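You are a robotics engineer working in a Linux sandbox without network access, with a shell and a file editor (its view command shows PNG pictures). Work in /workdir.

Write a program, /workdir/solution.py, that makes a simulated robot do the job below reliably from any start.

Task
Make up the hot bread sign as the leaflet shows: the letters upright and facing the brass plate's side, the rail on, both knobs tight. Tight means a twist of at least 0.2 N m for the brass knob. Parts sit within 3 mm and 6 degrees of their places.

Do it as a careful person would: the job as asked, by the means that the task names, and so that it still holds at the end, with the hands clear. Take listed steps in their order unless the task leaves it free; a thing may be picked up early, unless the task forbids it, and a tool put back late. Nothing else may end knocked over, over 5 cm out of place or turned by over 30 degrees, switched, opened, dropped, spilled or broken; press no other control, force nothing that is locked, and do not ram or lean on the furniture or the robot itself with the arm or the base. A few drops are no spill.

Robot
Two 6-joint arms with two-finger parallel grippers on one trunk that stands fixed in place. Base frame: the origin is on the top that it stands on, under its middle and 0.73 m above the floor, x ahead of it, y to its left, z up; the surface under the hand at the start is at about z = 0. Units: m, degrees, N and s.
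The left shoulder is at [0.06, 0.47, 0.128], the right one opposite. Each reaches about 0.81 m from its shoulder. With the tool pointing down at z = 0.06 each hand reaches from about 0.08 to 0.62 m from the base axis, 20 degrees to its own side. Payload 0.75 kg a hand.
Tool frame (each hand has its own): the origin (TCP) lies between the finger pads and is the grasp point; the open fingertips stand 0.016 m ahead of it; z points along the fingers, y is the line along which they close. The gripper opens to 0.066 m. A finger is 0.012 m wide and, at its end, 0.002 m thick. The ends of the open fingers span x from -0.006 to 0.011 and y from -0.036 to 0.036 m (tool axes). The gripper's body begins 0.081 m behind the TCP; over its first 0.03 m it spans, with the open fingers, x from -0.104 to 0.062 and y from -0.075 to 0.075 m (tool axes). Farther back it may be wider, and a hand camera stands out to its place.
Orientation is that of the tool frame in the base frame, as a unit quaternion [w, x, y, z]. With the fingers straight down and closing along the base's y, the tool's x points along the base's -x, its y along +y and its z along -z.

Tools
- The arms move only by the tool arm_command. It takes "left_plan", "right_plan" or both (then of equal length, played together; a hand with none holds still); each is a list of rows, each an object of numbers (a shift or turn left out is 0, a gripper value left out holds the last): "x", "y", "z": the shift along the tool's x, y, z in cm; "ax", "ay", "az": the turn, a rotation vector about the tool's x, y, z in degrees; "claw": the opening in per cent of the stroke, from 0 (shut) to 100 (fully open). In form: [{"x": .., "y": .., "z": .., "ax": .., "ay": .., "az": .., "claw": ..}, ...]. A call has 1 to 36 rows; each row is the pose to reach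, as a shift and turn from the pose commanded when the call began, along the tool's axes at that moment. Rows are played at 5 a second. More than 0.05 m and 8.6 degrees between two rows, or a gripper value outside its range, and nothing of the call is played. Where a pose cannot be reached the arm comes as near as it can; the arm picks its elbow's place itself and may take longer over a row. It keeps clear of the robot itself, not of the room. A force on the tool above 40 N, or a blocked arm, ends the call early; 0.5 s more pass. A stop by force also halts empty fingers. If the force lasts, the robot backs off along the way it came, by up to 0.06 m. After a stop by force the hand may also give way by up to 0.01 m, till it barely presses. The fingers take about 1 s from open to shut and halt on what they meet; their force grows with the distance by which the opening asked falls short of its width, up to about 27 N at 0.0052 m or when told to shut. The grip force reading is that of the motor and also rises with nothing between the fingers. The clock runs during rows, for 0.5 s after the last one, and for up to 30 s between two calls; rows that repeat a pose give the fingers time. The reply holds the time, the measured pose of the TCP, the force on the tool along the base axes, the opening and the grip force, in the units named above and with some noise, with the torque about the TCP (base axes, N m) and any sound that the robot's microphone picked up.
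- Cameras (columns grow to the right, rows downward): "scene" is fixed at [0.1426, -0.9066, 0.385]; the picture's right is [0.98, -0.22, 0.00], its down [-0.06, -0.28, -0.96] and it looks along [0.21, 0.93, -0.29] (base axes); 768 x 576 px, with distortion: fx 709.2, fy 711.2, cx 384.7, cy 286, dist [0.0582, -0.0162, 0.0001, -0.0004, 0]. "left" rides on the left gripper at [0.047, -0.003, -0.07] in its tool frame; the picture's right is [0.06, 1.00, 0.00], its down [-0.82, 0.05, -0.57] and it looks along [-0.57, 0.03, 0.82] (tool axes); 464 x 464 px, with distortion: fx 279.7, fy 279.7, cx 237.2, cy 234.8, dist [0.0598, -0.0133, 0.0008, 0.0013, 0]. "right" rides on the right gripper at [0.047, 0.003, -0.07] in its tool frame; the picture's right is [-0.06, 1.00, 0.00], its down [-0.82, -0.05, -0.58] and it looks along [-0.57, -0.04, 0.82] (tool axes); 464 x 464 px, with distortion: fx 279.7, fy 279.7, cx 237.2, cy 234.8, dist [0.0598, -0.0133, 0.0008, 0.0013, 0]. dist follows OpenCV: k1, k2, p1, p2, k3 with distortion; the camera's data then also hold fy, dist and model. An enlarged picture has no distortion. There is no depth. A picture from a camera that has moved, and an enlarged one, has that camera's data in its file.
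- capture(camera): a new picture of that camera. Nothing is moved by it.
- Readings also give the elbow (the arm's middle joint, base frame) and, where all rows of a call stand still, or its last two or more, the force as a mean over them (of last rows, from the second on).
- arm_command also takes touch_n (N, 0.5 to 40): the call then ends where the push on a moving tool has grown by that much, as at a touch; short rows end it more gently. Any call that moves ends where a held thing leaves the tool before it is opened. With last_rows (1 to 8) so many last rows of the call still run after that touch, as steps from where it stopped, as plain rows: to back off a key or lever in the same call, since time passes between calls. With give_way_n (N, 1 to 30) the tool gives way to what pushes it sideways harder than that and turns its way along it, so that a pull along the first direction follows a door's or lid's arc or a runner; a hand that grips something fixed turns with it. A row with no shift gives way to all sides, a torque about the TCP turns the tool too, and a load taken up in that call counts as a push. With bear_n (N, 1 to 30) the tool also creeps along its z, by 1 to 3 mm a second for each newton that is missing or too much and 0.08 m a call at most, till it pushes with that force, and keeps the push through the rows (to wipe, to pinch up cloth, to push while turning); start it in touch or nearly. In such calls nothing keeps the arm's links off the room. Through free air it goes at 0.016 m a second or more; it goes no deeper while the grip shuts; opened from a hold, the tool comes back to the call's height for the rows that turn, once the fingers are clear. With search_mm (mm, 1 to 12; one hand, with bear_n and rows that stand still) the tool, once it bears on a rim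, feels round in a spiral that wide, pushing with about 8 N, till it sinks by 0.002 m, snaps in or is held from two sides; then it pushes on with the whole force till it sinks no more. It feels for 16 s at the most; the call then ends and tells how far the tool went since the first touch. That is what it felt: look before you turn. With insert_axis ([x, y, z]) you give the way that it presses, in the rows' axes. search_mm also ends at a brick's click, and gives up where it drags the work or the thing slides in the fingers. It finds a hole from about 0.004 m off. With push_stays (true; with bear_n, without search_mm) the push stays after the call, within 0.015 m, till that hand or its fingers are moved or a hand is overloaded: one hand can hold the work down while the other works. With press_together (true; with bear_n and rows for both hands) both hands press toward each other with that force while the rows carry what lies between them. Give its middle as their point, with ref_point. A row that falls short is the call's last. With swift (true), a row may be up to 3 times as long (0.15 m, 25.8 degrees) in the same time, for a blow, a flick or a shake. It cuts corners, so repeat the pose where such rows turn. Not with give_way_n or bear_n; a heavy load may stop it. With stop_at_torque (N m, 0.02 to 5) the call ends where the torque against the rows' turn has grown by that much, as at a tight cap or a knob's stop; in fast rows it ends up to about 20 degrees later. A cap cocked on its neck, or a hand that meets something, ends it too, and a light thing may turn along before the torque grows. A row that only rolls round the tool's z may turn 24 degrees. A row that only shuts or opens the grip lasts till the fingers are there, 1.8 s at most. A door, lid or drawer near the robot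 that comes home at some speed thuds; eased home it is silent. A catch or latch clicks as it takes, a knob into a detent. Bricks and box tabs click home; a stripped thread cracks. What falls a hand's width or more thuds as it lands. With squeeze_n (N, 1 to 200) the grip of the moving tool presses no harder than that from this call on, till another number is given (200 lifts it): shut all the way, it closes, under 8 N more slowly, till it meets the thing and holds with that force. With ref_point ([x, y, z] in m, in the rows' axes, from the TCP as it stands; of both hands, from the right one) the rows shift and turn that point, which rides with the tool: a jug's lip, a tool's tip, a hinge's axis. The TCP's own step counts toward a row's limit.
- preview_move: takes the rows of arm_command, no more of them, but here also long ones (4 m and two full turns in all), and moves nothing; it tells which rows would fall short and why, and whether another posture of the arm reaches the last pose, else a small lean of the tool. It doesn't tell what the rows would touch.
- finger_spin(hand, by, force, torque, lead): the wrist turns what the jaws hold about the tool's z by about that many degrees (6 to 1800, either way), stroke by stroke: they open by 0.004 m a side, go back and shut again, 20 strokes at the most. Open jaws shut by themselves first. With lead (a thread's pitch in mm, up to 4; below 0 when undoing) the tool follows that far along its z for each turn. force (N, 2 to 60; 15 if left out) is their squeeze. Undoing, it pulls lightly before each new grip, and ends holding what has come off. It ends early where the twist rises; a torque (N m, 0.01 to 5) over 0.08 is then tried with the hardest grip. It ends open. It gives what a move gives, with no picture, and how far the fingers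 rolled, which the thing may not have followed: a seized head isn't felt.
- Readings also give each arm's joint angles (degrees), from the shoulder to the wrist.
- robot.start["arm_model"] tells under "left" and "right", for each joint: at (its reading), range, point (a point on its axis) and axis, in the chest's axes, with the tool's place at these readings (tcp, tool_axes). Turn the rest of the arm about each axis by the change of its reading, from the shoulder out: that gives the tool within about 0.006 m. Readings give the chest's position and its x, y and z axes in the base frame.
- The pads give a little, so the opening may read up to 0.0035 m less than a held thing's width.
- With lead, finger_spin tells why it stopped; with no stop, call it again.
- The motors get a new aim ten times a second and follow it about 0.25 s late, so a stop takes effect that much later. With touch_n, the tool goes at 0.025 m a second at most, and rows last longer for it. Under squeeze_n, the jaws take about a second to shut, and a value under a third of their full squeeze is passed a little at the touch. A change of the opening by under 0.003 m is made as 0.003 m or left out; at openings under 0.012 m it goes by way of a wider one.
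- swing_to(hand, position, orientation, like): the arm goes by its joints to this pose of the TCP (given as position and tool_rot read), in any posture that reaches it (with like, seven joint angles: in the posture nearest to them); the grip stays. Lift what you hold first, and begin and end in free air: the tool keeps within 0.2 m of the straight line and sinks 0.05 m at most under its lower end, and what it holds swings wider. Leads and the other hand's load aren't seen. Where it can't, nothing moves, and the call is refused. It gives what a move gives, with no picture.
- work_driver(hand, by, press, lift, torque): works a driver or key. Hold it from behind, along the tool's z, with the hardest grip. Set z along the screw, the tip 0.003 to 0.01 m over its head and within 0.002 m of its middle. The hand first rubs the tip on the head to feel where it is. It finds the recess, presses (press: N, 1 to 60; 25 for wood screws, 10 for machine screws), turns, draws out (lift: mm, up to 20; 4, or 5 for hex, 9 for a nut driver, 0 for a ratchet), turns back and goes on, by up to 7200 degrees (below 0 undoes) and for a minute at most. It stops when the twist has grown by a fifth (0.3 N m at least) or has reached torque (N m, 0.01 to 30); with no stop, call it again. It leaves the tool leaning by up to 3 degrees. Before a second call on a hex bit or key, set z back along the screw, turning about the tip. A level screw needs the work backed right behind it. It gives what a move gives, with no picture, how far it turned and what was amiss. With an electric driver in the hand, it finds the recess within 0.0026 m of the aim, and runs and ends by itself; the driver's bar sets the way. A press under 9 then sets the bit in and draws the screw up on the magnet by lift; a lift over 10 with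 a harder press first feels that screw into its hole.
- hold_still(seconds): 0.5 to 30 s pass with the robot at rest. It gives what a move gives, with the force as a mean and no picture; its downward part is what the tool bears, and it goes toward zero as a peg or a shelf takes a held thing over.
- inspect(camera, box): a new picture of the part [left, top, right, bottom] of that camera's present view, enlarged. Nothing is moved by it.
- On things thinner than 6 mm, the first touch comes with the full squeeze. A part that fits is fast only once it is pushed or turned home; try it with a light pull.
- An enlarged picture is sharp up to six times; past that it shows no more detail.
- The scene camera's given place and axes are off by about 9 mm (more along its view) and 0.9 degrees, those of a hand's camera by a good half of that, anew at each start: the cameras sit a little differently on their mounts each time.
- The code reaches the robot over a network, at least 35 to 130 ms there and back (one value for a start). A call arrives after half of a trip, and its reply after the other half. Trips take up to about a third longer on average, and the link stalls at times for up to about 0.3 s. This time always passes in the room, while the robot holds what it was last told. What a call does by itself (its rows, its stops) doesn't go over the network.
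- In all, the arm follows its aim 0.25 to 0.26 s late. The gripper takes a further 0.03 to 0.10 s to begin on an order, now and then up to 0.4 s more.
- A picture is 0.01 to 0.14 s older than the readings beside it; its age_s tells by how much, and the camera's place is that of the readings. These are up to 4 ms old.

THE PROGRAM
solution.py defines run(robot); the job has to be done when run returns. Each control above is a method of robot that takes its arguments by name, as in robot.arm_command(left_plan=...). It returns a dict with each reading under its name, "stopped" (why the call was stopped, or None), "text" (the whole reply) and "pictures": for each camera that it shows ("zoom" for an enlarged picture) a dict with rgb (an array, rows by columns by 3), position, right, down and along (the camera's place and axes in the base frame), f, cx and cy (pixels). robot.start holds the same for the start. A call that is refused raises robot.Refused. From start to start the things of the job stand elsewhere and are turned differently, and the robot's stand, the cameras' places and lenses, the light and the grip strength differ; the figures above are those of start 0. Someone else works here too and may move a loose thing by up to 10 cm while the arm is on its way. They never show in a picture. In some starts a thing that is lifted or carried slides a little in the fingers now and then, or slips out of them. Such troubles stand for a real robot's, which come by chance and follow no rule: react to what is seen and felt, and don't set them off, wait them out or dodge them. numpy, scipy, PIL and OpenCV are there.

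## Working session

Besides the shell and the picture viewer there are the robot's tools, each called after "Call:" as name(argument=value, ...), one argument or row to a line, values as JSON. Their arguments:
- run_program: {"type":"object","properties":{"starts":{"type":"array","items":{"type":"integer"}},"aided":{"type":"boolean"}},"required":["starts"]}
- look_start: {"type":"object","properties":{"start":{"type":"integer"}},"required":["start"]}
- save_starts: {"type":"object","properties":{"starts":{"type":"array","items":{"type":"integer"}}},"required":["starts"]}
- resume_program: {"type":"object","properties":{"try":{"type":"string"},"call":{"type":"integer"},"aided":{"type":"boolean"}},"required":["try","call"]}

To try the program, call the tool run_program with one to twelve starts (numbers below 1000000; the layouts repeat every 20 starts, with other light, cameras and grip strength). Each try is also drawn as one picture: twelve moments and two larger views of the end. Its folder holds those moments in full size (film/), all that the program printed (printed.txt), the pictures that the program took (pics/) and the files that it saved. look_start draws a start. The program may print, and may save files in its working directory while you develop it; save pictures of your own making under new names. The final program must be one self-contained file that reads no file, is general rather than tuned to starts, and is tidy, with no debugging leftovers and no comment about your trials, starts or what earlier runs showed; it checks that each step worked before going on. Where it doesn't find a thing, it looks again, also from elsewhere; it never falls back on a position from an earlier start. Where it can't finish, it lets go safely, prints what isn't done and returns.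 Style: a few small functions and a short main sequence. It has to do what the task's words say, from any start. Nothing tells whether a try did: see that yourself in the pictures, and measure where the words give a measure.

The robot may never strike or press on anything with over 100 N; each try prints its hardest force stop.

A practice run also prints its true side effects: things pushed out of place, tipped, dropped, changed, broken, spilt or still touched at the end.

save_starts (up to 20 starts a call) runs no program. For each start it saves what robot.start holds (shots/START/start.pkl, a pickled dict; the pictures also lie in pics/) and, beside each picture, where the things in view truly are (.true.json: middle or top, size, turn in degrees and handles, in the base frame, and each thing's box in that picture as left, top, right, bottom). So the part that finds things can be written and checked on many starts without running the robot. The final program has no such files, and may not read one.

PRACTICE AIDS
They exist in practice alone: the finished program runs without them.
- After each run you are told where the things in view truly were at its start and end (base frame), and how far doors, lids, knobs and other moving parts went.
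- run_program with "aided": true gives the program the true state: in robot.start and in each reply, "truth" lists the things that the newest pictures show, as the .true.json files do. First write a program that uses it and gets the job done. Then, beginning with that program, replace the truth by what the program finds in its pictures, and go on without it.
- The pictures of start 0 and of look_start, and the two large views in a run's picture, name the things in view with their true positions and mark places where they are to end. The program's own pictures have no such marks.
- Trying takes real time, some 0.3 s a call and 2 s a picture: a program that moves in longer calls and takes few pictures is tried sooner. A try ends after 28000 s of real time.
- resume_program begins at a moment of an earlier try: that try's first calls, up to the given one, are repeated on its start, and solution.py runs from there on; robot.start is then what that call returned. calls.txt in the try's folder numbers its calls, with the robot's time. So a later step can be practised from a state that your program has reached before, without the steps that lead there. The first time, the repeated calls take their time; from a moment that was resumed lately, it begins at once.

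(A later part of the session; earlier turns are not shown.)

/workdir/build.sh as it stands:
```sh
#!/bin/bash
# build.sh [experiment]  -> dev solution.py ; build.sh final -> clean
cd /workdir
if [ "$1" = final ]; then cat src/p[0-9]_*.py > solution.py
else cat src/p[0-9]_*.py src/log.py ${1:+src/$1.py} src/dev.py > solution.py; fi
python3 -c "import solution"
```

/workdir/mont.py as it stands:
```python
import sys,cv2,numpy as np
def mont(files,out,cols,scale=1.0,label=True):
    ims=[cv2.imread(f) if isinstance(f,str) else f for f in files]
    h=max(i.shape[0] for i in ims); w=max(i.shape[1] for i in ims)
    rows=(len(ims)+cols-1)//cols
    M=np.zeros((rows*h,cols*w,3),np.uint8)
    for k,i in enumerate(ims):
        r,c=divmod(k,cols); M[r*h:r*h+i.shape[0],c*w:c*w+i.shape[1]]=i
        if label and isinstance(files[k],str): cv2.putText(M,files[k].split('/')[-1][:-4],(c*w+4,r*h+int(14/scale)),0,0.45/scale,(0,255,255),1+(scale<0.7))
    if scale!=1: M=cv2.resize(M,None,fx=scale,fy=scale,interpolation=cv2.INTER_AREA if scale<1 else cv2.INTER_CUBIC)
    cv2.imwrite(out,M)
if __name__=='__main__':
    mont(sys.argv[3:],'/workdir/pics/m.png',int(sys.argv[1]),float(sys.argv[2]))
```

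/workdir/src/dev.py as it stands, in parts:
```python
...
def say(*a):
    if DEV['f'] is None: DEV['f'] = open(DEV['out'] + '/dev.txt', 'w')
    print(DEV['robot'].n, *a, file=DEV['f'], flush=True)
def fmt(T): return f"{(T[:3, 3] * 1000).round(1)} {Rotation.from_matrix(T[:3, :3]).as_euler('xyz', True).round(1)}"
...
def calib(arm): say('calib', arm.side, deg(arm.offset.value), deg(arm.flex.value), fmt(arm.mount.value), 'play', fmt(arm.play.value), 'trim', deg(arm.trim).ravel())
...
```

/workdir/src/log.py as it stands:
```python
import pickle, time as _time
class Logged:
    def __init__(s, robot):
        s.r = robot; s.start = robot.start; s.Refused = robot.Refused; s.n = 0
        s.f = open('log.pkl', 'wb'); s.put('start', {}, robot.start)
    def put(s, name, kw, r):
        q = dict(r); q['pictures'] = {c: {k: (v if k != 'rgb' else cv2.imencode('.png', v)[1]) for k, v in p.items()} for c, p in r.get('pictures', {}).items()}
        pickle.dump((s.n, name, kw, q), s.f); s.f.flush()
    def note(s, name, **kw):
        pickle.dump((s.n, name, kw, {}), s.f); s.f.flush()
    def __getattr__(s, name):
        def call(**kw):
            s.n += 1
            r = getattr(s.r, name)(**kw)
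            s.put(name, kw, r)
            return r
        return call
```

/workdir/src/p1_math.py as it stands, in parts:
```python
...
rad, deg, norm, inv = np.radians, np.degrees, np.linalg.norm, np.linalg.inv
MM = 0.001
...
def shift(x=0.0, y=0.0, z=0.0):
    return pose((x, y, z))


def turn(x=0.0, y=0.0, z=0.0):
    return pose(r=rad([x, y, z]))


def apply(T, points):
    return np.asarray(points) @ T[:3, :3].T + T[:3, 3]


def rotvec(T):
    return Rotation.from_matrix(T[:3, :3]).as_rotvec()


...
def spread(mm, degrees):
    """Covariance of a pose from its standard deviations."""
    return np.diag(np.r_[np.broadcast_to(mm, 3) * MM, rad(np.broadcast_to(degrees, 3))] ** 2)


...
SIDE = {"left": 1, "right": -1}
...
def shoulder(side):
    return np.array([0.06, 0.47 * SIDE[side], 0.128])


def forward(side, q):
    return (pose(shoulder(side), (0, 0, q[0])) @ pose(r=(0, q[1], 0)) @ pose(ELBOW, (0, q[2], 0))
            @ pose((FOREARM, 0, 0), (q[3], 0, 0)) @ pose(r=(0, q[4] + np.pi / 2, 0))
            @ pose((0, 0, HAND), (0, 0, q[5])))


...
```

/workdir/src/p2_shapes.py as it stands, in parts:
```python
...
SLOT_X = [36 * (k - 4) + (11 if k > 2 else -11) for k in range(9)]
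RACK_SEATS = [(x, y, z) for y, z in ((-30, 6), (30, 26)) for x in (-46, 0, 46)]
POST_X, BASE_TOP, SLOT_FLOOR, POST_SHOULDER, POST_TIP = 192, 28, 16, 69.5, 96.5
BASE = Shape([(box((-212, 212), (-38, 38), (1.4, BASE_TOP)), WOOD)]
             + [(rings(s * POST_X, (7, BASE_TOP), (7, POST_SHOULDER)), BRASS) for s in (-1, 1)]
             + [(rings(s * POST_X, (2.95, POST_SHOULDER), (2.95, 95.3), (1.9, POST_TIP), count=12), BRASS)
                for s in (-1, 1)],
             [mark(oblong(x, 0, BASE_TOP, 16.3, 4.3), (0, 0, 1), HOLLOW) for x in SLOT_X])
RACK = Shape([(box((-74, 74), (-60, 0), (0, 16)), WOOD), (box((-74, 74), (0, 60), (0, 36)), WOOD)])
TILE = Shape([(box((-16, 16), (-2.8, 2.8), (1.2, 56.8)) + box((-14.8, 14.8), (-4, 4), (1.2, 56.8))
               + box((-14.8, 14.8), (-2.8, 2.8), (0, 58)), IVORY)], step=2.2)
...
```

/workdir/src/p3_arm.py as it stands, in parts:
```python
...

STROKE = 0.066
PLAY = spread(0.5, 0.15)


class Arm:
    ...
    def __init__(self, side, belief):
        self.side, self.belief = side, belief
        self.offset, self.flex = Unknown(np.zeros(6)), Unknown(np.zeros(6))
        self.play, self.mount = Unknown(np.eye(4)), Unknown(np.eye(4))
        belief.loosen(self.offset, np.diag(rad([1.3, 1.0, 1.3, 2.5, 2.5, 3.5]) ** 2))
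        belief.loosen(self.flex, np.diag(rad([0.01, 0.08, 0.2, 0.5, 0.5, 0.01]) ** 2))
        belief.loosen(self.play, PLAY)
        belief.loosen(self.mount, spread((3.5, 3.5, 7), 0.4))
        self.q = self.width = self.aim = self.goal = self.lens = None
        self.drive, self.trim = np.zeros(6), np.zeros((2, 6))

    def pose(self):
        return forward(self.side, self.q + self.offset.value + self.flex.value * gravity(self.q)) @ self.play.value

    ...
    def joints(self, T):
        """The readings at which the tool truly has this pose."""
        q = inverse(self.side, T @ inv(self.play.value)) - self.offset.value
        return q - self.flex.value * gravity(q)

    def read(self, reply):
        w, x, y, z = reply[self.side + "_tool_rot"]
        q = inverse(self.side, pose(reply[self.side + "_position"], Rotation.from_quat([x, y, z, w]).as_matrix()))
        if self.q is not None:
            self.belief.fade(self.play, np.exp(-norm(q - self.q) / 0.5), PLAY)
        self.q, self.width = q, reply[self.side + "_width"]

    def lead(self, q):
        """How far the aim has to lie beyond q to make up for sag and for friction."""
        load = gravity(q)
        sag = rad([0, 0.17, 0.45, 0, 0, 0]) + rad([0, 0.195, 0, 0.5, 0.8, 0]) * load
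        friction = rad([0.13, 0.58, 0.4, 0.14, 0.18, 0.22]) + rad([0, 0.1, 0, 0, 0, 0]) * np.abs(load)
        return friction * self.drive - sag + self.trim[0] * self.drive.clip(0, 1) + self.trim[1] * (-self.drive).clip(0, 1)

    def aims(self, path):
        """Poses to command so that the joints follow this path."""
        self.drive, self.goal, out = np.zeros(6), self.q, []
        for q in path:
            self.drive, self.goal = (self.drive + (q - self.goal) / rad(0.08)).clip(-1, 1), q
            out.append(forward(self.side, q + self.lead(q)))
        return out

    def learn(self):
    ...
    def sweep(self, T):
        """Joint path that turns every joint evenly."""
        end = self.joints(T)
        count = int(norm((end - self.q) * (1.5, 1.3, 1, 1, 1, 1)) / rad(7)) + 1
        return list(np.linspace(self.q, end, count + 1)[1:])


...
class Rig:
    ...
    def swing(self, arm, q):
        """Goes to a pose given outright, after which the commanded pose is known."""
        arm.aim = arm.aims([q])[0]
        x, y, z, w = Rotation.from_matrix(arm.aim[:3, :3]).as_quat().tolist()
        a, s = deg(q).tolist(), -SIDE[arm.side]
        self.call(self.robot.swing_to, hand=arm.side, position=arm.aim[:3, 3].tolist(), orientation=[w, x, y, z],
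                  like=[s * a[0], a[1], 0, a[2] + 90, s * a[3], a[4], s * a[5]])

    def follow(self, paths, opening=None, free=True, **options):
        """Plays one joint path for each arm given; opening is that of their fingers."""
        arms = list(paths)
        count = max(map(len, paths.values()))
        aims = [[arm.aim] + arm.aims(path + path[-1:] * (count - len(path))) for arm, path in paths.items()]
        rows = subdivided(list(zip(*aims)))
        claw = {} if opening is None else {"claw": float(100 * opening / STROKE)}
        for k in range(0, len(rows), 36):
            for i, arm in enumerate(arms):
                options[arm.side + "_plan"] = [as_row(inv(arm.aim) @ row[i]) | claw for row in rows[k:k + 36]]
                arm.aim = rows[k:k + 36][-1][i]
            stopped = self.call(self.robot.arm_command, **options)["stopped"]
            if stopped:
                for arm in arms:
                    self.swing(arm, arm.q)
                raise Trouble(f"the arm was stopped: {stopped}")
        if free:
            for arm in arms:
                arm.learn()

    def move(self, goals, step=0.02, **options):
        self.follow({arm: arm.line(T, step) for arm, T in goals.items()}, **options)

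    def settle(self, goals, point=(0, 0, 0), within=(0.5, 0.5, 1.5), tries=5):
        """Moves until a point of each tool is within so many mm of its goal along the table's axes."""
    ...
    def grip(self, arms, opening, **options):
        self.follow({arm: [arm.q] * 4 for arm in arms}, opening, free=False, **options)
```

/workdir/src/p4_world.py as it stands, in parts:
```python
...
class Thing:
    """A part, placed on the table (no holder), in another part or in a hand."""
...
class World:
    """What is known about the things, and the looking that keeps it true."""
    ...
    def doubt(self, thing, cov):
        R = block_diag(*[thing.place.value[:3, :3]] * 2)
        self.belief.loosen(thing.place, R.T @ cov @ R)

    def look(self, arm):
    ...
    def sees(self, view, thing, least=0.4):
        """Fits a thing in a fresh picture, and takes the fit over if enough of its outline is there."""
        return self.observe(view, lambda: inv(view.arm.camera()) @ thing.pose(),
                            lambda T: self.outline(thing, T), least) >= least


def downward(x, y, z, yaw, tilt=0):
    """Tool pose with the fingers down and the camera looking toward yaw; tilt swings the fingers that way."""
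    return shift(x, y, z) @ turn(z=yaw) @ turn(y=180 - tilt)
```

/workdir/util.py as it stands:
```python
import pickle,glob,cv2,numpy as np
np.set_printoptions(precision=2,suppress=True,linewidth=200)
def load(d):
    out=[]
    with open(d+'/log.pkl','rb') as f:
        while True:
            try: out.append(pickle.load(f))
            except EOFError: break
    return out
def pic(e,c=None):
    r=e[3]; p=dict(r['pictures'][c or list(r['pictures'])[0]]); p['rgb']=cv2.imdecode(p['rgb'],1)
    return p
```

```bash
cd /workdir && python3 mont.py 5 0.6 $(ls runs/008_start22/pics/*_left.png | tail -5) $(ls runs/008_start22/pics/*_right.png | tail -5); python3 - <<'E'
from util import *
L=load('runs/008_start22')
for t in L[4][3]['truth']: print(t)
E
```

```text
{'name': 'sign base', 'centre': [0.25, 0.021, 0.048], 'size': [0.424, 0.076, 0.096], 'yaw': 73.0, 'tilt': 0, 'foot_top_z': [0.0, 0.097]}
{'name': 'letter e tile', 'centre': [0.307, 0.442, 0.035], 'size': [0.032, 0.009, 0.058], 'yaw': -79.0, 'tilt': 0, 'foot_top_z': [0.006, 0.064]}
{'name': 'letter q tile', 'centre': [0.316, 0.397, 0.035], 'size': [0.032, 0.009, 0.058], 'yaw': -79.0, 'tilt': 0, 'foot_top_z': [0.006, 0.064]}
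{'name': 'letter t tile', 'centre': [0.366, 0.453, 0.055], 'size': [0.032, 0.009, 0.058], 'yaw': -79.0, 'tilt': 0, 'foot_top_z': [0.026, 0.084]}
{'name': 'letter n tile', 'centre': [0.375, 0.408, 0.055], 'size': [0.032, 0.009, 0.058], 'yaw': -79.0, 'tilt': 0, 'foot_top_z': [0.026, 0.084]}
{'name': 'letter u tile', 'centre': [0.376, -0.314, 0.035], 'size': [0.032, 0.009, 0.058], 'yaw': -53.0, 'tilt': 0, 'foot_top_z': [0.006, 0.064]}
{'name': 'letter p tile', 'centre': [0.403, -0.351, 0.035], 'size': [0.032, 0.009, 0.058], 'yaw': -53.0, 'tilt': 0, 'foot_top_z': [0.006, 0.064]}
{'name': 'letter o tile', 'centre': [0.424, -0.279, 0.055], 'size': [0.032, 0.009, 0.058], 'yaw': -53.0, 'tilt': 0, 'foot_top_z': [0.026, 0.084]}
{'name': 'letter e tile', 'centre': [0.451, -0.316, 0.055], 'size': [0.032, 0.009, 0.058], 'yaw': -53.0, 'tilt': 0, 'foot_top_z': [0.026, 0.084]}
{'name': 'accented letter a tile', 'centre': [0.479, -0.353, 0.055], 'size': [0.032, 0.009, 0.058], 'yaw': -53.0, 'tilt': 0, 'foot_top_z': [0.026, 0.084]}
{'name': 'sign rail', 'centre': [0.417, 0.07, 0.026], 'size': [0.416, 0.026, 0.016], 'yaw': -88.0, 'tilt': 0, 'foot_top_z': [0.018, 0.034]}
{'name': 'brass knob', 'centre': [0.497, 0.157, 0.013], 'size': [0.026, 0.026, 0.026], 'yaw': 89.0, 'tilt': 0, 'foot_top_z': [0.0, 0.026]}
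{'name': 'brass knob', 'centre': [0.185, -0.422, 0.013], 'size': [0.026, 0.026, 0.026], 'yaw': 96.0, 'tilt': 0, 'foot_top_z': [0.0, 0.026]}
{'name': 'letter f tile', 'centre': [0.383, 0.363, 0.055], 'size': [0.032, 0.009, 0.058], 'yaw': -79.0, 'tilt': 0, 'foot_top_z': [0.026, 0.084]}
{'name': 'letter a tile', 'centre': [0.324, 0.351, 0.035], 'size': [0.032, 0.009, 0.058], 'yaw': -79.0, 'tilt': 0, 'foot_top_z': [0.006, 0.064]}
{'name': 'letter block', 'centre': [0.346, 0.402, 0.018], 'size': [0.148, 0.12, 0.036], 'yaw': -79.0, 'tilt': 0, 'foot_top_z': [0.0, 0.036]}
```

View /workdir/pics/m.png

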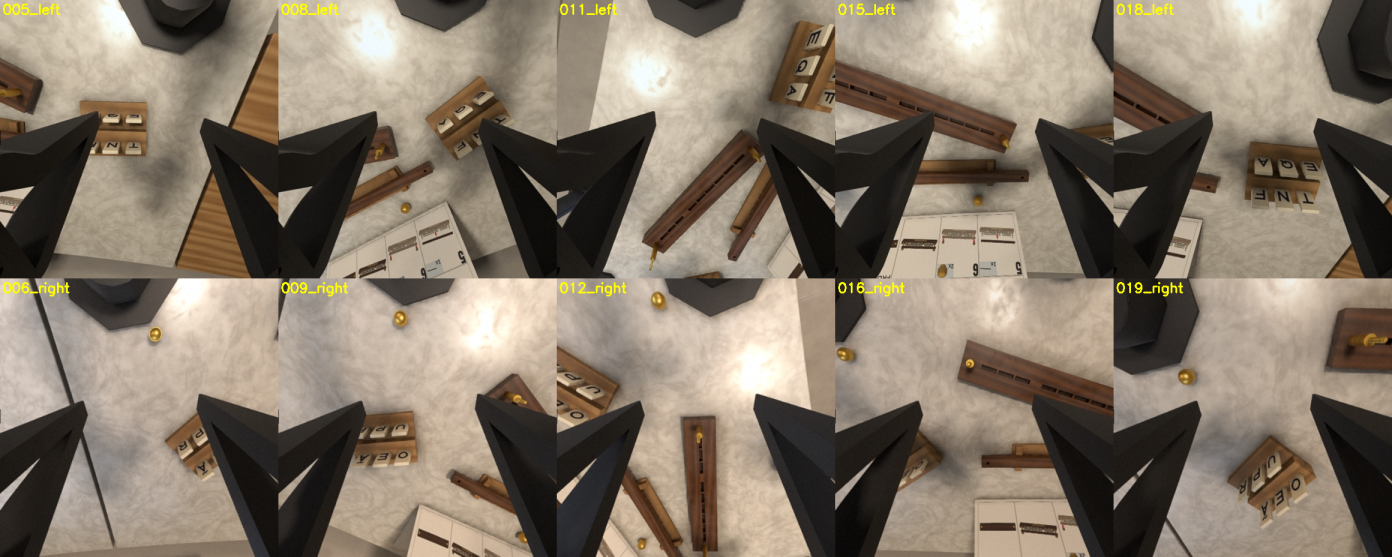

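```bash
cd /workdir && python3 - <<'E'
import re
s=open('src/p3_arm.py').read()
s=s.replace('''        self.drive, self.trim = np.zeros(6), np.zeros((2, 6))
''','''        self.drive, self.trim, self.push = np.zeros(6), np.zeros((2, 6)), np.zeros(3)
''')
s=s.replace('''    def aims(self, path):
        """Poses to command so that the joints follow this path."""
        self.drive, self.goal, out = np.zeros(6), self.q, []
        for q in path:
            self.drive, self.goal = (self.drive + (q - self.goal) / rad(0.08)).clip(-1, 1), q
            out.append(forward(self.side, q + self.lead(q)))
        return out
''','''    def aims(self, path, push=(0, 0, 0)):
        """Poses to command so that the joints follow this path while the fingertips come to push so hard (N)."""
        tips = [apply(forward(self.side, self.q + d), (0, 0, 0.04)) for d in np.eye(7, 6) * 1e-5]
        give = (np.array(tips[:6]) - tips[6]) / 1e-5 / STIFFNESS[:, None]
        self.drive, self.goal, out = np.zeros(6), self.q, []
        for q, force in zip(path, np.linspace(self.push, push, len(path) + 1)[1:]):
            self.drive, self.goal, self.push = (self.drive + (q - self.goal) / rad(0.08)).clip(-1, 1), q, force
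            out.append(forward(self.side, q + self.lead(q) + give @ force))
        return out
''')
s=s.replace("STROKE = 0.066\n","STROKE = 0.066\nSTIFFNESS = np.array([43, 265, 227, 78, 37, 10.4])\n")
s=s.replace("def follow(self, paths, opening=None, free=True, **options):","def follow(self, paths, opening=None, free=True, push=(0, 0, 0), **options):")
s=s.replace("(count - len(path))) for arm","(count - len(path)), push) for arm")
s=s.replace("                    self.swing(arm, arm.q)\n","                    arm.aim = forward(arm.side, arm.q)\n")
open('src/p3_arm.py','w').write(s)
E
cat > src/seed.py <<'E'
def seeded(robot):
    w = World(robot); rig = w.rig; seen = {}
    for arm in rig.arms: rig.swing(arm, arm.joints(shift(z=0.02) @ arm.pose()))
    rig.follow({arm: arm.sweep(downward(0.22, 0.3 * SIDE[arm.side], 0.36, 0, 8)) for arm in rig.arms})
    for cam in ('left', 'right', 'scene'):
        for t in robot.capture(camera=cam)['truth']: seen[t['name'], round(t['centre'][0], 2), round(t['centre'][1], 2)] = t
    def get(name): return sorted([t for k, t in seen.items() if k[0] == name], key=lambda t: -t['centre'][1])
    def make(t, name, shape):
        th = Thing(name, shape); w.put(th, None, shift(*t['centre'][:2], t['foot_top_z'][0]) @ turn(z=t['yaw']), spread((3, 3, 0.1), (0.03, 0.03, 1))); return th
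    base = make(get('sign base')[0], 'base', BASE)
    racks = [make(t, 'rack', RACK) for t in get('letter block')]
    tiles = {}
    for r in racks:
        for k, s in enumerate(RACK_SEATS):
            tiles[r, k] = Thing(f'tile{k}', TILE); w.put(tiles[r, k], r, pose(np.array(s) * MM))
    w.get, w.make = get, make
    return w, base, racks, tiles
def calibrate(w, arm, base, rack):
    s = SIDE[arm.side]
    for T in (downward(0.18, 0.12 * s, 0.27, 0), downward(0.28, 0.24 * s, 0.2, -90 * s), downward(0.29, 0.08 * s, 0.15, -100 * s)):
        w.rig.follow({arm: arm.sweep(T)}); v = w.look(arm); w.sees(v, base); w.sees(v, rack)
    calib(arm)
def pick(w, arm, tile, **kw):
    s = SIDE[arm.side]; rig = w.rig; rack = tile.holder or tile
    G = downward(0, 0, 0.050, 90 - 90 * s) @ shift(x=-0.003)
    rig.follow({arm: arm.sweep(shift(z=0.09) @ tile.pose() @ G)}, opening=0.03); w.sees(w.look(arm), rack)
    rig.move({arm: shift(z=0.03) @ tile.pose() @ G}); w.sees(w.look(arm), rack)
    rig.settle({arm: tile.pose() @ G}); say('grasp err', fmt(inv(tile.pose() @ G) @ arm.pose()))
    rig.grip([arm], 0, **kw); say('width', arm.width)
    w.put(tile, arm, inv(arm.pose()) @ tile.pose(), spread((1, 1, 1), (2, 2, 1)))
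    if rack is not tile: w.doubt(rack, spread((1, 1, 0), (0, 0, .5)))
    rig.move({arm: shift(z=0.025) @ arm.pose()}, step=0.005, free=False)
    rig.move({arm: shift(z=0.08) @ arm.pose()})
    w.sees(w.look(arm), tile)
E
cat > src/e6.py <<'E'
def attempt(w, arm, tile, base, slot, alpha, phi, F):
    rig = w.rig
    S = lambda: base.pose() @ shift(SLOT_X[slot] * MM, 0, BASE_TOP * MM)
    r = -apply(inv(S()), shoulder(arm.side)); sx, sy = -np.sign(r[0]), np.sign(r[1])
    c = np.array([16 * sx, 4 * sy, 0]) * MM
    goal = lambda x, y, z, part=1: S() @ pose(c + np.array([x, y, z]) * MM) @ turn(x=-sy * phi * part, y=sx * alpha * part) @ pose(-c) @ inv(tile.place.value)
    at = lambda: (apply(inv(S()) @ tile.pose(), c) - c) / MM
    log = lambda n: say('  ', n, at() * (sx, sy, 1), deg(rotvec(inv(S()) @ tile.pose())).round(1), rig.reply[arm.side + '_force'])
    push = lambda x, y: S()[:3, :3] @ (x * sx, y * sy, 0)
    down = lambda d, p: rig.move({arm: shift(z=-d * MM) @ arm.pose()}, step=0.001, free=False, push=p)
    rig.move({arm: goal(-2 * sx, -2 * sy, 25)})
    rig.move({arm: goal(-2 * sx, -2 * sy, 5)}, step=0.008)
    v = w.look(arm); w.sees(v, base); w.sees(v, tile)
    say('ATTEMPT', arm.side, slot, alpha, phi, F)
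    rig.settle({arm: goal(-2 * sx, -2 * sy, 3)}, apply(tile.place.value, c), (1, 1, 2)); log('hover')
    rig.move({arm: goal(-2 * sx, -2 * sy, -2.5)}, step=0.0015, free=False); log('land')
    rig.follow({arm: [arm.q] * 3}, free=False, push=push(0, F)); log('push y')
    down(3, push(0, F)); log('down')
    rig.follow({arm: [arm.q] * 3}, free=False, push=push(1.5 * F, 0)); log('push x')
    down(3, push(1.5 * F, 0)); log('down')
    if at()[2] < -3.5:
        rig.move({arm: goal(*at()[:2], at()[2] - 3, 0)}, step=0.004, free=False); log('upright')
        rig.move({arm: goal(*at()[:2], -14, 0)}, step=0.002, free=False); log('home')
    say('RESULT', at()[2].round(1))
    rig.move({arm: shift(z=0.03) @ arm.pose()}, step=0.005, free=False)
    w.doubt(tile, spread((1, 1, 1), (2, 2, 1))); w.doubt(base, spread((1, 1, 0), (0, 0, .3)))
def run(robot):
    w, base, racks, tiles = seeded(robot); rig = w.rig
    for arm, rack in zip(rig.arms, racks):
        s = SIDE[arm.side]; calibrate(w, arm, base, rack)
        tile = tiles[rack, 4]; pick(w, arm, tile)
        rig.follow({arm: arm.sweep(base.pose() @ shift(SLOT_X[4 - 4 * s] * MM, 0, 0.12) @ inv(tile.place.value))})
        for alpha, phi, F in ((4, 6, 1.5), (5, 10, 1.5)):
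            for k in (4, 2, 1, 0): attempt(w, arm, tile, base, 4 - k * s, alpha, phi, F)
        rig.move({arm: shift(z=0.09) @ arm.pose()})
        for k in range(3):
            P = shift(0.16, 0.05 * s) @ turn(z=-90)
            rig.move({arm: shift(z=0.12 if k == 0 else 0.05) @ P @ inv(tile.place.value)})
            rig.move({arm: shift(z=0.005) @ P @ inv(tile.place.value)}); w.sees(w.look(arm), tile)
            rig.move({arm: shift(z=-0.002) @ P @ inv(tile.place.value)}, step=0.002, free=False); say('stand', fmt(tile.pose()), rig.reply[arm.side + '_force'])
            rig.grip([arm], 0.03)
            w.put(tile, None, P, spread((2, 2, 0.1), (.1, .1, 3)))
            rig.move({arm: shift(z=0.04) @ arm.pose()}); w.sees(w.look(arm), tile)
            if k < 2: pick(w, arm, tile)
        rig.move({arm: shift(z=0.09) @ arm.pose()})
        rig.follow({arm: arm.sweep(downward(0.3, 0.45 * s, 0.28, 0))})
E
sed -i 's#src/log.py \${1#src/log.py src/seed.py ${1#' build.sh; ./build.sh e6
```

```text
(no output)
```

Call:
run_program(
  starts=[0],
  aided=true,
)

```text
start 0: the program ran to its end; ended at 7 s after 6 calls; force stops 0; side effects: none; picture: runs/009_start0/film.png
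truly, at the start (base frame, m): sign base middle [0.291, 0.0, 0.048], turned -84.0 degrees; letter e tile middle [0.231, 0.373, 0.035], turned -67.0 degrees; letter q tile middle [0.249, 0.33, 0.035], turned -67.0 degrees; letter t tile middle [0.286, 0.396, 0.055], turned -67.0 degrees; letter n tile middle [0.304, 0.354, 0.055], turned -67.0 degrees; letter u tile middle [0.227, -0.301, 0.035], turned -85.0 degrees; letter p tile middle [0.231, -0.347, 0.035], turned -85.0 degrees; letter o tile middle [0.287, -0.296, 0.055], turned -85.0 degrees; letter e tile middle [0.29, -0.342, 0.055], turned -85.0 degrees; accented letter a tile middle [0.294, -0.388, 0.055], turned -85.0 degrees; sign rail middle [0.438, -0.003, 0.026], turned -89.0 degrees; brass knob middle [0.512, 0.215, 0.013], turned -165.0 degrees; brass knob middle [0.52, -0.387, 0.013], turned -123.0 degrees; letter r tile middle [0.234, -0.393, 0.035], turned -85.0 degrees; letter block middle [0.261, -0.345, 0.018], turned -85.0 degrees; letter f tile middle [0.322, 0.312, 0.055], turned -67.0 degrees
truly, at the end (base frame, m): sign base middle [0.291, 0.0, 0.048], turned -84.0 degrees; letter e tile middle [0.231, 0.373, 0.035], turned -67.0 degrees; letter q tile middle [0.249, 0.33, 0.035], turned -67.0 degrees; letter t tile middle [0.286, 0.396, 0.055], turned -67.0 degrees; letter n tile middle [0.304, 0.354, 0.055], turned -67.0 degrees; letter u tile middle [0.227, -0.301, 0.035], turned -85.0 degrees; letter p tile middle [0.231, -0.347, 0.035], turned -85.0 degrees; letter o tile middle [0.287, -0.296, 0.055], turned -85.0 degrees; letter e tile middle [0.29, -0.342, 0.055], turned -85.0 degrees; accented letter a tile middle [0.294, -0.388, 0.055], turned -85.0 degrees; sign rail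 middle [0.438, -0.003, 0.026], turned -89.0 degrees; brass knob middle [0.512, 0.215, 0.013], turned -165.0 degrees; brass knob middle [0.52, -0.387, 0.013], turned -123.0 degrees; letter f tile middle [0.322, 0.312, 0.055], turned -67.0 degrees; letter a tile middle [0.267, 0.288, 0.035], turned -67.0 degrees; letter r tile middle [0.234, -0.393, 0.035], turned -85.0 degrees
```

```bash
cd /workdir && python3 - <<'E'
from util import *
L=load('runs/009_start0')
for e in L: print(e[0],e[1],[t['name'][:12] for t in e[3].get('truth',[]) if 'tile' not in t['name']])
E
python3 - <<'E'
s=open('/workdir/src/seed.py').read()
s=s.replace("""    racks = [make(t, 'rack', RACK) for t in get('letter block')]
""","""    racks = [make(get(n)[0], 'rack', RACK) for n in ('letter q tile', 'letter p tile')]
    for r in racks: r.place.value = r.place.value @ shift(0, 0.03, -0.006)
""")
open('/workdir/src/seed.py','w').write(s)
E
./build.sh e6
```

```text
0 start ['sign base', 'sign rail', 'brass knob', 'brass knob', 'letter block']
1 swing_to ['sign base', 'sign rail', 'brass knob', 'brass knob', 'letter block']
2 swing_to ['sign base', 'sign rail', 'brass knob', 'brass knob', 'letter block']
3 arm_command ['sign base', 'sign rail', 'brass knob', 'brass knob']
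4 capture ['sign base', 'sign rail', 'brass knob', 'brass knob']
5 capture ['sign base', 'sign rail', 'brass knob', 'brass knob']
6 capture ['sign base', 'sign rail', 'brass knob', 'brass knob']
```

Call:
run_program(
  starts=[0],
  aided=true,
)

```text
start 0: the program ran to its end; ended at 396 s after 319 calls; force stops 0; side effects: none; picture: runs/010_start0/film.png
truly, at the start (base frame, m): sign base middle [0.291, 0.0, 0.048], turned -84.0 degrees; letter e tile middle [0.231, 0.373, 0.035], turned -67.0 degrees; letter q tile middle [0.249, 0.33, 0.035], turned -67.0 degrees; letter t tile middle [0.286, 0.396, 0.055], turned -67.0 degrees; letter n tile middle [0.304, 0.354, 0.055], turned -67.0 degrees; letter u tile middle [0.227, -0.301, 0.035], turned -85.0 degrees; letter p tile middle [0.231, -0.347, 0.035], turned -85.0 degrees; letter o tile middle [0.287, -0.296, 0.055], turned -85.0 degrees; letter e tile middle [0.29, -0.342, 0.055], turned -85.0 degrees; accented letter a tile middle [0.294, -0.388, 0.055], turned -85.0 degrees; sign rail middle [0.438, -0.003, 0.026], turned -89.0 degrees; brass knob middle [0.512, 0.215, 0.013], turned -165.0 degrees; brass knob middle [0.52, -0.387, 0.013], turned -123.0 degrees; letter r tile middle [0.234, -0.393, 0.035], turned -85.0 degrees; letter block middle [0.261, -0.345, 0.018], turned -85.0 degrees; letter f tile middle [0.322, 0.312, 0.055], turned -67.0 degrees
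truly, at the end (base frame, m): sign base middle [0.291, 0.0, 0.048], turned -84.0 degrees; letter e tile middle [0.231, 0.373, 0.035], turned -67.0 degrees; letter q tile middle [0.249, 0.33, 0.035], turned -67.0 degrees; letter t tile middle [0.286, 0.396, 0.055], turned -67.0 degrees; letter n tile middle [0.158, 0.051, 0.029], turned -91.0 degrees; letter u tile middle [0.227, -0.301, 0.035], turned -85.0 degrees; letter p tile middle [0.231, -0.347, 0.035], turned -85.0 degrees; letter o tile middle [0.287, -0.296, 0.055], turned -85.0 degrees; letter e tile middle [0.159, -0.048, 0.029], turned -91.0 degrees; accented letter a tile middle [0.294, -0.388, 0.055], turned -85.0 degrees; sign rail middle [0.438, -0.003, 0.026], turned -89.0 degrees; brass knob middle [0.512, 0.215, 0.013], turned -165.0 degrees; brass knob middle [0.52, -0.387, 0.013], turned -123.0 degrees; letter r tile middle [0.235, -0.393, 0.035], turned -85.0 degrees; letter f tile middle [0.322, 0.312, 0.055], turned -67.0 degrees; letter block middle [0.277, 0.342, 0.018], turned -67.0 degrees
```

```bash
cd /workdir && grep -E "RESULT|stand" runs/010_start0/dev.txt | tr '\n' ';'; echo; grep -v -E "sees (base|rack)" runs/010_start0/dev.txt | sed -n 1,62p | cut -c1-150
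```

```text
33 RESULT -2.6;43 RESULT -1.8;55 RESULT -2.8;65 RESULT -3.4;75 RESULT -3.4;88 RESULT -3.3;100 RESULT -3.4;112 RESULT -14.5;118 stand [160.4  48.9  -1.7] [  0.2  -0.4 -90.1] [-0.4, 4.2, 3.7];138 stand [160.5  48.5  -1. ] [  0.   -0.4 -89.9] [1.3, -3.1, 6.9];157 stand [158.9  49.5  -1.2] [ -0.1   0.  -90.1] [1.3, -2.6, 7.4];193 RESULT -12.5;205 RESULT -12.3;221 RESULT -11.9;232 RESULT -12.4;243 RESULT -12.4;254 RESULT -2.7;265 RESULT -12.5;274 RESULT -1.7;280 stand [159.  -50.1  -0.5] [ -0.2   0.1 -90. ] [-1.1, -4.1, 11.1];296 stand [160.4 -49.2  -0.3] [ -0.    0.2 -89.9] [3.0, 7.6, 13.3];314 stand [160.2 -49.7  -0.3] [  0.1   0.3 -89.9] [3.0, 8.1, 15.6];
8 fit #1 share 0.94 chi 2.1 d [ 7.6  0.2 -9.3] [-0.2 -0.2  0.3] 0.1s
10 l MISSES rack #5 share 0.30 chi 0.9 d [0.3 0.3 0.4] [0.1 0.  0.1] 0.0s -> [277.  336.2  -0. ] [  0.   -0.  -66.5]
12 l MISSES rack #7 share 0.00 chi 0.0 d [0. 0. 0.] [-0.  0. -0.] 0.0s -> [276.8 334.7  -0. ] [  0.   -0.  -66.2]
12 calib left [ 1.48 -0.69  0.12 -2.92  1.34  5.93] [-0.    0.01  0.02  0.01  0.02 -0.  ] [-0.2  1.1 11.9] [ 0.1 -0.3 -0.4] play [ 0.2 -0.3  0.2] [ 0.
14 l MISSES rack #8 share 0.34 chi 0.7 d [ 0.1 -0.6  0.4] [-0.  -0.   0.1] 0.0s -> [276.8 334.7  -0. ] [  0.   -0.  -66.2]
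16 l MISSES rack #9 share 0.34 chi 1.5 d [ 0.4 -0.1  0.9] [-0.1 -0.   0.5] 0.0s -> [276.8 334.7  -0. ] [  0.   -0.  -66.2]
19 grasp err [-0.  -0.1 -0.1] [ 0.1 -0.2  0.1]
20 width 0.0078
23 l sees tile4 #10 share 0.61 chi 3.9 d [-2.1  0.3  0.6] [-0.5 -6.4  0.5] 0.0s -> [ 5.4  0.4 49.9] [179.7   6.2 179.6]
27 l sees tile4 #12 share 0.53 chi 0.4 d [ 0.1 -0.1 -0. ] [-0.1 -0.1 -0.1] 0.0s -> [ 5.4  0.3 49.9] [179.6   6.2 179.7]
27 ATTEMPT left 0 4 6 1.5
28    hover [-1.74 -1.58  1.9 ] [-5.9 -4.1 -0.1] [9.9, -13.5, -2.8]
29    land [-2.47 -2.09 -2.78] [-5.9 -4.1 -0. ] [-1.1, 3.8, 3.5]
30    push y [-0.96  0.38 -2.57] [-5.8 -4.1  0.4] [-1.7, -0.3, -1.0]
31    down [-1.37  1.66 -3.03] [-5.7 -4.5  0.8] [0.2, -6.6, 17.5]
32    push x [-0.44  1.38 -2.62] [-5.8 -4.3  0.9] [0.2, -4.7, -1.4]
33    down [ 0.65  1.07 -2.6 ] [-6.1 -4.2  0.9] [4.7, -10.5, 15.2]
33 RESULT -2.6
37 l sees tile4 #14 share 0.86 chi 4.2 d [-3.9  0.3  1. ] [-0.1  4.7 -1.1] 0.0s -> [ 9.3  0.6 49.4] [ 179.6    1.6 -179.2]
37 ATTEMPT left 2 4 6 1.5
38    hover [-2.18 -1.6   2.1 ] [-5.9 -4.   0.1] [10.5, -17.9, -0.9]
39    land [-1.35 -1.94 -1.74] [-6.1 -3.9 -0.3] [1.0, -1.4, 8.9]
40    push y [-0.25  1.13 -1.49] [-6.1 -4.1  0.4] [-1.8, -0.8, -1.4]
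41    down [-0.85  2.52 -2.18] [-6.2 -4.4  0.8] [-0.5, -2.1, 12.0]
42    push x [ 2.5   6.35 -1.33] [-6.2 -4.   1.2] [5.4, -8.9, 0.0]
43    down [ 4.13  6.42 -1.79] [-6.4 -3.8  1.6] [5.7, -10.3, 12.3]
43 RESULT -1.8
47 l sees tile4 #16 share 0.95 chi 2.5 d [-2.1 -0.5  0.3] [-0.3  2.7  0.8] 0.0s -> [11.5  0.1 49.1] [ 179.2   -1.1 -179.9]
47 ATTEMPT left 3 4 6 1.5
50    hover [-1.43 -2.65  3.67] [-6.  -3.8  0.3] [-7.6, 13.6, -0.6]
51    land [-1.25 -1.92 -1.74] [-5.9 -4.   0.3] [1.8, -3.6, 6.4]
52    push y [-0.74 -0.17 -1.55] [-6.  -4.1  0.6] [-8.9, 7.8, -5.5]
53    down [-2.07  1.02 -2.8 ] [-6.  -4.7  1.3] [-4.5, 0.1, 5.4]
54    push x [-1.59  0.85 -2.67] [-6.3 -4.6  1.6] [4.0, -12.0, 0.7]
55    down [-1.38  0.33 -2.85] [-6.5 -4.7  1.9] [5.7, -13.8, 11.4]
55 RESULT -2.8
59 l sees tile4 #18 share 0.93 chi 1.6 d [-1.3 -0.   0.4] [-0.   2.1  0.2] 0.0s -> [12.8  0.1 48.7] [179.2  -3.2 179.9]
59 ATTEMPT left 4 4 6 1.5
60    hover [-2.12 -1.71  2.89] [-5.9 -3.7 -0.3] [12.4, -25.0, 1.0]
61    land [-2.06 -2.42 -1.79] [-6.2 -4.2  0.1] [12.1, -24.6, 0.2]
62    push y [-1.44  0.58 -1.45] [-6.2 -4.4  0.5] [-6.6, 5.3, -3.5]
63    down [-3.7   1.65 -3.06] [-6.3 -5.4  1.2] [-6.6, 3.5, 4.6]
64    push x [ 0.08  6.28 -2.53] [-6.4 -5.1  1.9] [10.6, -21.8, 5.8]
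65    down [-0.9   6.08 -3.38] [-6.5 -5.6  2.2] [9.0, -22.1, 14.5]
65 RESULT -3.4
69 l sees tile4 #20 share 0.69 chi 1.3 d [-0.7 -0.   0.3] [-0.1  2.1 -0.4] 0.0s -> [13.4  0.1 48.3] [ 179.    -5.2 -179.6]
69 ATTEMPT left 0 5 10 1.5
70    hover [-1.57 -2.21  3.4 ] [-10.1  -5.1   0.1] [9.1, -12.9, -1.6]
71    land [-0.72 -2.44 -2.42] [-10.2  -4.8  -0.1] [1.7, -1.4, 9.1]
72    push y [ 0.93  0.64 -2.74] [-10.   -4.8   0.5] [-3.6, 2.7, -3.5]
73    down [ 0.47  4.58 -3.14] [-9.8 -5.4  1.3] [-1.1, -2.3, 12.1]
74    push x [ 3.42  6.5  -3.03] [-9.9 -5.2  1.7] [-1.3, 0.3, -3.3]
75    down [ 4.1   7.09 -3.43] [-10.1  -5.3   2.4] [0.2, -2.8, 10.9]
75 RESULT -3.4
79 l sees tile4 #22 share 0.70 chi 2.2 d [-1.5  0.3  0.7] [ 0.1  3.4 -0.5] 0.0s -> [14.8  0.3 47.5] [ 179.1   -8.6 -179. ]
79 ATTEMPT left 2 5 10 1.5
83    hover [-2.73 -1.65  3.69] [-10.1  -5.1  -0.2] [9.8, -14.1, -1.0]
84    land [-1.86 -1.51 -2.63] [-10.1  -4.8  -0.1] [4.2, -5.3, 8.0]
85    push y [ 0.19  4.69 -1.87] [-10.   -5.    0.6] [0.2, 0.6, -0.7]
86    down [-0.66  9.56 -2.46] [-9.8 -5.9  1.4] [2.4, -6.7, 10.6]
87    push x [ 0.7  11.18 -2.7 ] [-9.9 -5.8  1.8] [0.9, -4.7, -1.8]
88    down [ 1.31 11.27 -3.26] [-10.3  -6.    2.3] [2.5, -4.2, 10.1]
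```

```bash
cd /workdir && python3 mont.py 3 0.55 runs/010_start0/f{009,010,011,014,016,021}.jpg; grep -v -E "sees (base|rack)" runs/010_start0/dev.txt | awk '$1>170 && $1<276' | cut -c1-120 | sed 's/  */ /g'
```

```text
177 grasp err [-0.1 -1.3 -0.2] [ 0. 0. -0.1]
178 width 0.0081
181 r sees tile4 #48 share 0.98 chi 1.2 d [-0.4 0.7 -0. ] [-1.7 0.2 -0. ] 0.0s -> [ 2.6 0.7 50.2] [178.2 -0.3 0.2]
185 r sees tile4 #50 share 0.93 chi 0.5 d [-0. 0.1 -0. ] [ 0.1 -0. -0. ] 0.0s -> [ 2.6 0.6 50.3] [178.3 -0.3 0.2]
185 ATTEMPT right 8 4 6 1.5
186 hover [-2. -1.85 2.48] [-6. 4.1 0.3] [2.7, 2.5, 7.1]
187 land [-2.21 -1.81 -2.3 ] [-6.1 4. 0.1] [3.3, 3.5, 7.4]
188 push y [-1.31 -0.28 -2.22] [-6. 4.1 -0.1] [-7.5, -6.0, -4.4]
189 down [-2.09 0.37 -3.33] [-5.9 4.5 -0.5] [-1.0, 1.2, 10.0]
190 push x [-0.9 0.31 -3.39] [-6.1 4.4 -0.6] [1.4, 8.5, 0.4]
191 down [ 0.02 -0.34 -5.23] [-6.4 4.4 -0.7] [-2.2, 5.8, 7.3]
192 upright [ 0.39 -0.05 -8.3 ] [-0.1 0.2 0.1] [11.8, 13.3, -0.9]
193 home [ 0.12 -0.02 -12.48] [ 0.2 0.1 -0. ] [0.3, -0.4, 9.8]
193 RESULT -12.5
197 r sees tile4 #52 share 0.96 chi 0.7 d [-0.6 0.2 0.1] [0.2 0.7 0. ] 0.0s -> [ 2. 0.5 50.2] [178.5 -1. 0.2]
197 ATTEMPT right 6 4 6 1.5
198 hover [-2.05 -1.25 2.98] [-6. 4. -0.1] [-11.2, -16.8, -2.4]
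199 land [-2.16 -1.21 -2.73] [-6. 4. 0.1] [3.2, 4.4, 7.4]
200 push y [-1.87 -0.1 -2.86] [-6.1 4.1 -0.1] [-1.2, 3.0, -0.7]
201 down [-2.38 0.44 -3.06] [-6. 4.4 -0.3] [-3.2, 1.0, 9.1]
202 push x [-0.3 0.37 -3.08] [-6.4 4.4 -0.8] [0.0, 5.4, -1.2]
203 down [ 0.41 -0.58 -6.04] [-6.9 4.4 -0.8] [-6.2, -1.7, 3.2]
204 upright [ 0.77 -0.13 -8.01] [-0.1 -0. 0.1] [11.1, 17.1, -0.3]
205 home [ 0.53 0.17 -12.35] [0.3 0. 0.1] [2.7, 4.0, 10.7]
205 RESULT -12.3
209 r sees tile4 #54 share 0.95 chi 1.5 d [-0. 0.9 -1.2] [1.2 0.3 0.1] 0.0s -> [ 2. -0.4 51.4] [179.8 -1.2 0.1]
209 ATTEMPT right 5 4 6 1.5
214 hover [-2.26 -1.91 4.74] [-6.1 3.9 0.1] [-11.3, -16.0, -3.0]
215 land [-2.52 -1.41 -1.72] [-5.8 4.3 0. ] [2.4, 3.8, 6.6]
216 push y [-2.34 -0.41 -1.66] [-5.8 4.4 -0.2] [-8.0, -8.1, -4.6]
217 down [-2.99 1.78 -2.52] [-5.7 5. -0.9] [7.1, 12.8, 15.7]
218 push x [-0.72 1.22 -2.79] [-6.1 4.7 -1.2] [-1.5, 4.0, -1.1]
219 down [ 0.73 0.05 -5.52] [-6.5 4.7 -1.4] [-0.1, 7.3, 7.4]
220 upright [ 0.94 0.2 -7.69] [-0.1 0.1 -0.1] [4.4, 5.8, 4.5]
221 home [ 0.17 -0.15 -11.87] [ 0.1 0.2 -0. ] [4.6, 6.9, 12.4]
221 RESULT -11.9
225 r sees tile4 #56 share 0.97 chi 0.8 d [-0.6 -0.2 -0.4] [-0.3 0.5 -0.2] 0.0s -> [ 1.4 -0.2 51.8] [179.4 -1.7 0.3]
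225 ATTEMPT right 4 4 6 1.5
225 hover [-2.45 -1.53 3.44] [-6.1 4.7 -0.2] [3.2, 4.4, 6.1]
226 land [-2.19 -0.09 -2.91] [-5.7 4.2 0. ] [-2.4, -6.7, 7.6]
227 push y [-2.16 0.2 -2.78] [-5.9 4.3 -0.1] [-14.2, -15.8, -6.7]
228 down [-3.11 1.2 -3.38] [-6.1 4.9 -0.5] [-2.2, 2.2, 10.0]
229 push x [ 0.29 0.36 -3.22] [-6.8 4.4 -0.7] [-9.8, -7.9, -5.3]
230 down [ 0.76 -0.5 -4.66] [-7.1 4.4 -0.7] [1.2, 8.3, 8.0]
231 upright [ 1.11 -0.45 -6.66] [0. 0.1 0.1] [6.5, 12.9, -2.3]
232 home [ 0.58 -0.24 -12.43] [0.1 0.1 0.1] [-5.1, -7.0, 6.3]
232 RESULT -12.4
236 r sees tile4 #58 share 0.82 chi 1.1 d [-1. 0.2 -0.1] [ 0.2 1. -0. ] 0.0s -> [ 0.4 -0.4 51.9] [179.7 -2.8 0.4]
236 ATTEMPT right 8 5 10 1.5
236 hover [-1.76 -1.99 3.88] [-10. 5.8 -0.1] [2.2, 3.2, 6.6]
237 land [-2.19 -1.85 -2.66] [-10. 5. -0.2] [-10.8, -12.3, 0.6]
238 push y [-1.84 -0.67 -2.58] [-9.9 5.1 -0.4] [-9.7, -6.7, -4.3]
239 down [-1.93 0.37 -4.07] [-9.7 5.4 -0.6] [2.6, 4.2, 14.0]
240 push x [ 0.03 0.06 -4.1 ] [-10. 5.2 -0.7] [-2.4, 1.4, -2.5]
241 down [ 0.58 -1.2 -6.14] [-10.2 5.3 -0.9] [1.0, 6.9, 8.6]
242 upright [ 1.29 -0.98 -8.55] [-0. 0.2 -0.1] [13.5, 14.4, -1.5]
243 home [ 0.63 -0.04 -12.44] [ 0.2 0.3 -0.1] [5.4, 6.8, 14.4]
243 RESULT -12.4
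247 r sees tile4 #60 share 0.93 chi 1.2 d [-0.9 -0. -0.1] [-0.3 1.2 -0.7] 0.0s -> [-0.6 -0.3 52. ] [179.3 -4. 1.1]
247 ATTEMPT right 6 5 10 1.5
249 hover [-1.66 -1.31 2.93] [-9.8 4.9 0.2] [14.4, 18.9, -0.2]
250 land [-1.6 -3.13 -2.06] [-10.2 4.7 0.1] [0.9, 1.6, 7.7]
251 push y [ 0.28 -0.2 -2.28] [-10.1 4.9 -0.4] [-7.2, -5.6, -3.2]
252 down [-0.7 1.18 -3.12] [-10. 5.4 -1. ] [5.3, 10.7, 15.1]
253 push x [-0.45 1.17 -3.04] [-10.1 5.5 -1. ] [1.5, 8.3, 0.4]
254 down [-0.07 0.56 -2.71] [-10.6 5.6 -1.3] [5.4, 13.1, 14.2]
254 RESULT -2.7
258 r sees tile4 #62 share 0.91 chi 0.4 d [-0.1 -0.3 0.2] [-0.3 0. 0.1] 0.0s -> [-0.6 -0.1 51.8] [179. -4. 1.]
258 ATTEMPT right 5 5 10 1.5
258 hover [-1.34 -2.04 4.01] [-10.3 4.8 -0.2] [1.1, 4.1, 6.7]
259 land [-1.71 -1.72 -3.15] [-9.9 5. 0.1] [2.3, 3.4, 6.8]
260 push y [-1.94 -0.7 -3.29] [-9.9 5.1 -0.2] [-0.6, 5.1, 0.1]
261 down [-1.97 -0.2 -4.96] [-10. 5.4 -0.5] [2.5, 6.7, 11.2]
262 push x [-0.19 -0.34 -4.72] [-10.1 5.2 -0.7] [0.3, 7.5, -1.0]
263 down [ 0.5 -1.54 -6.76] [-10.6 5.3 -0.7] [-0.9, 5.1, 7.6]
264 upright [ 1.43 -1.08 -9.18] [-0.1 -0. -0.2] [12.1, 20.4, -1.2]
265 home [ 1.61 -0.84 -12.54] [ 0. -0. -0.1] [-2.9, -7.5, 6.5]
265 RESULT -12.5
269 r sees tile4 #64 share 0.90 chi 1.2 d [-0.7 0.5 0.3] [0.9 0.6 0.6] 0.0s -> [-1.3 -0.6 51.5] [179.9 -4.6 0.4]
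269 ATTEMPT right 4 5 10 1.5
269 hover [-2.17 -2.63 2.08] [-9.4 5.4 0.5] [2.7, 5.3, 5.9]
270 land [-2.52 -1.18 -0.96] [-10. 5. 0.1] [-11.4, -17.5, -3.1]
271 push y [ 1.09 4.6 -0.9 ] [-9.8 4.9 -0.5] [-8.2, -11.2, -4.8]
272 down [-0.24 8.12 -2.07] [-9.3 5.6 -0.9] [10.0, 18.9, 17.7]
273 push x [ 3.79 10.31 -1.59] [-9.6 5.3 -1.6] [-4.1, -2.3, -3.1]
274 down [ 4.55 10.73 -1.75] [-10. 5.4 -1.9] [10.2, 18.9, 16.5]
274 RESULT -1.7
```

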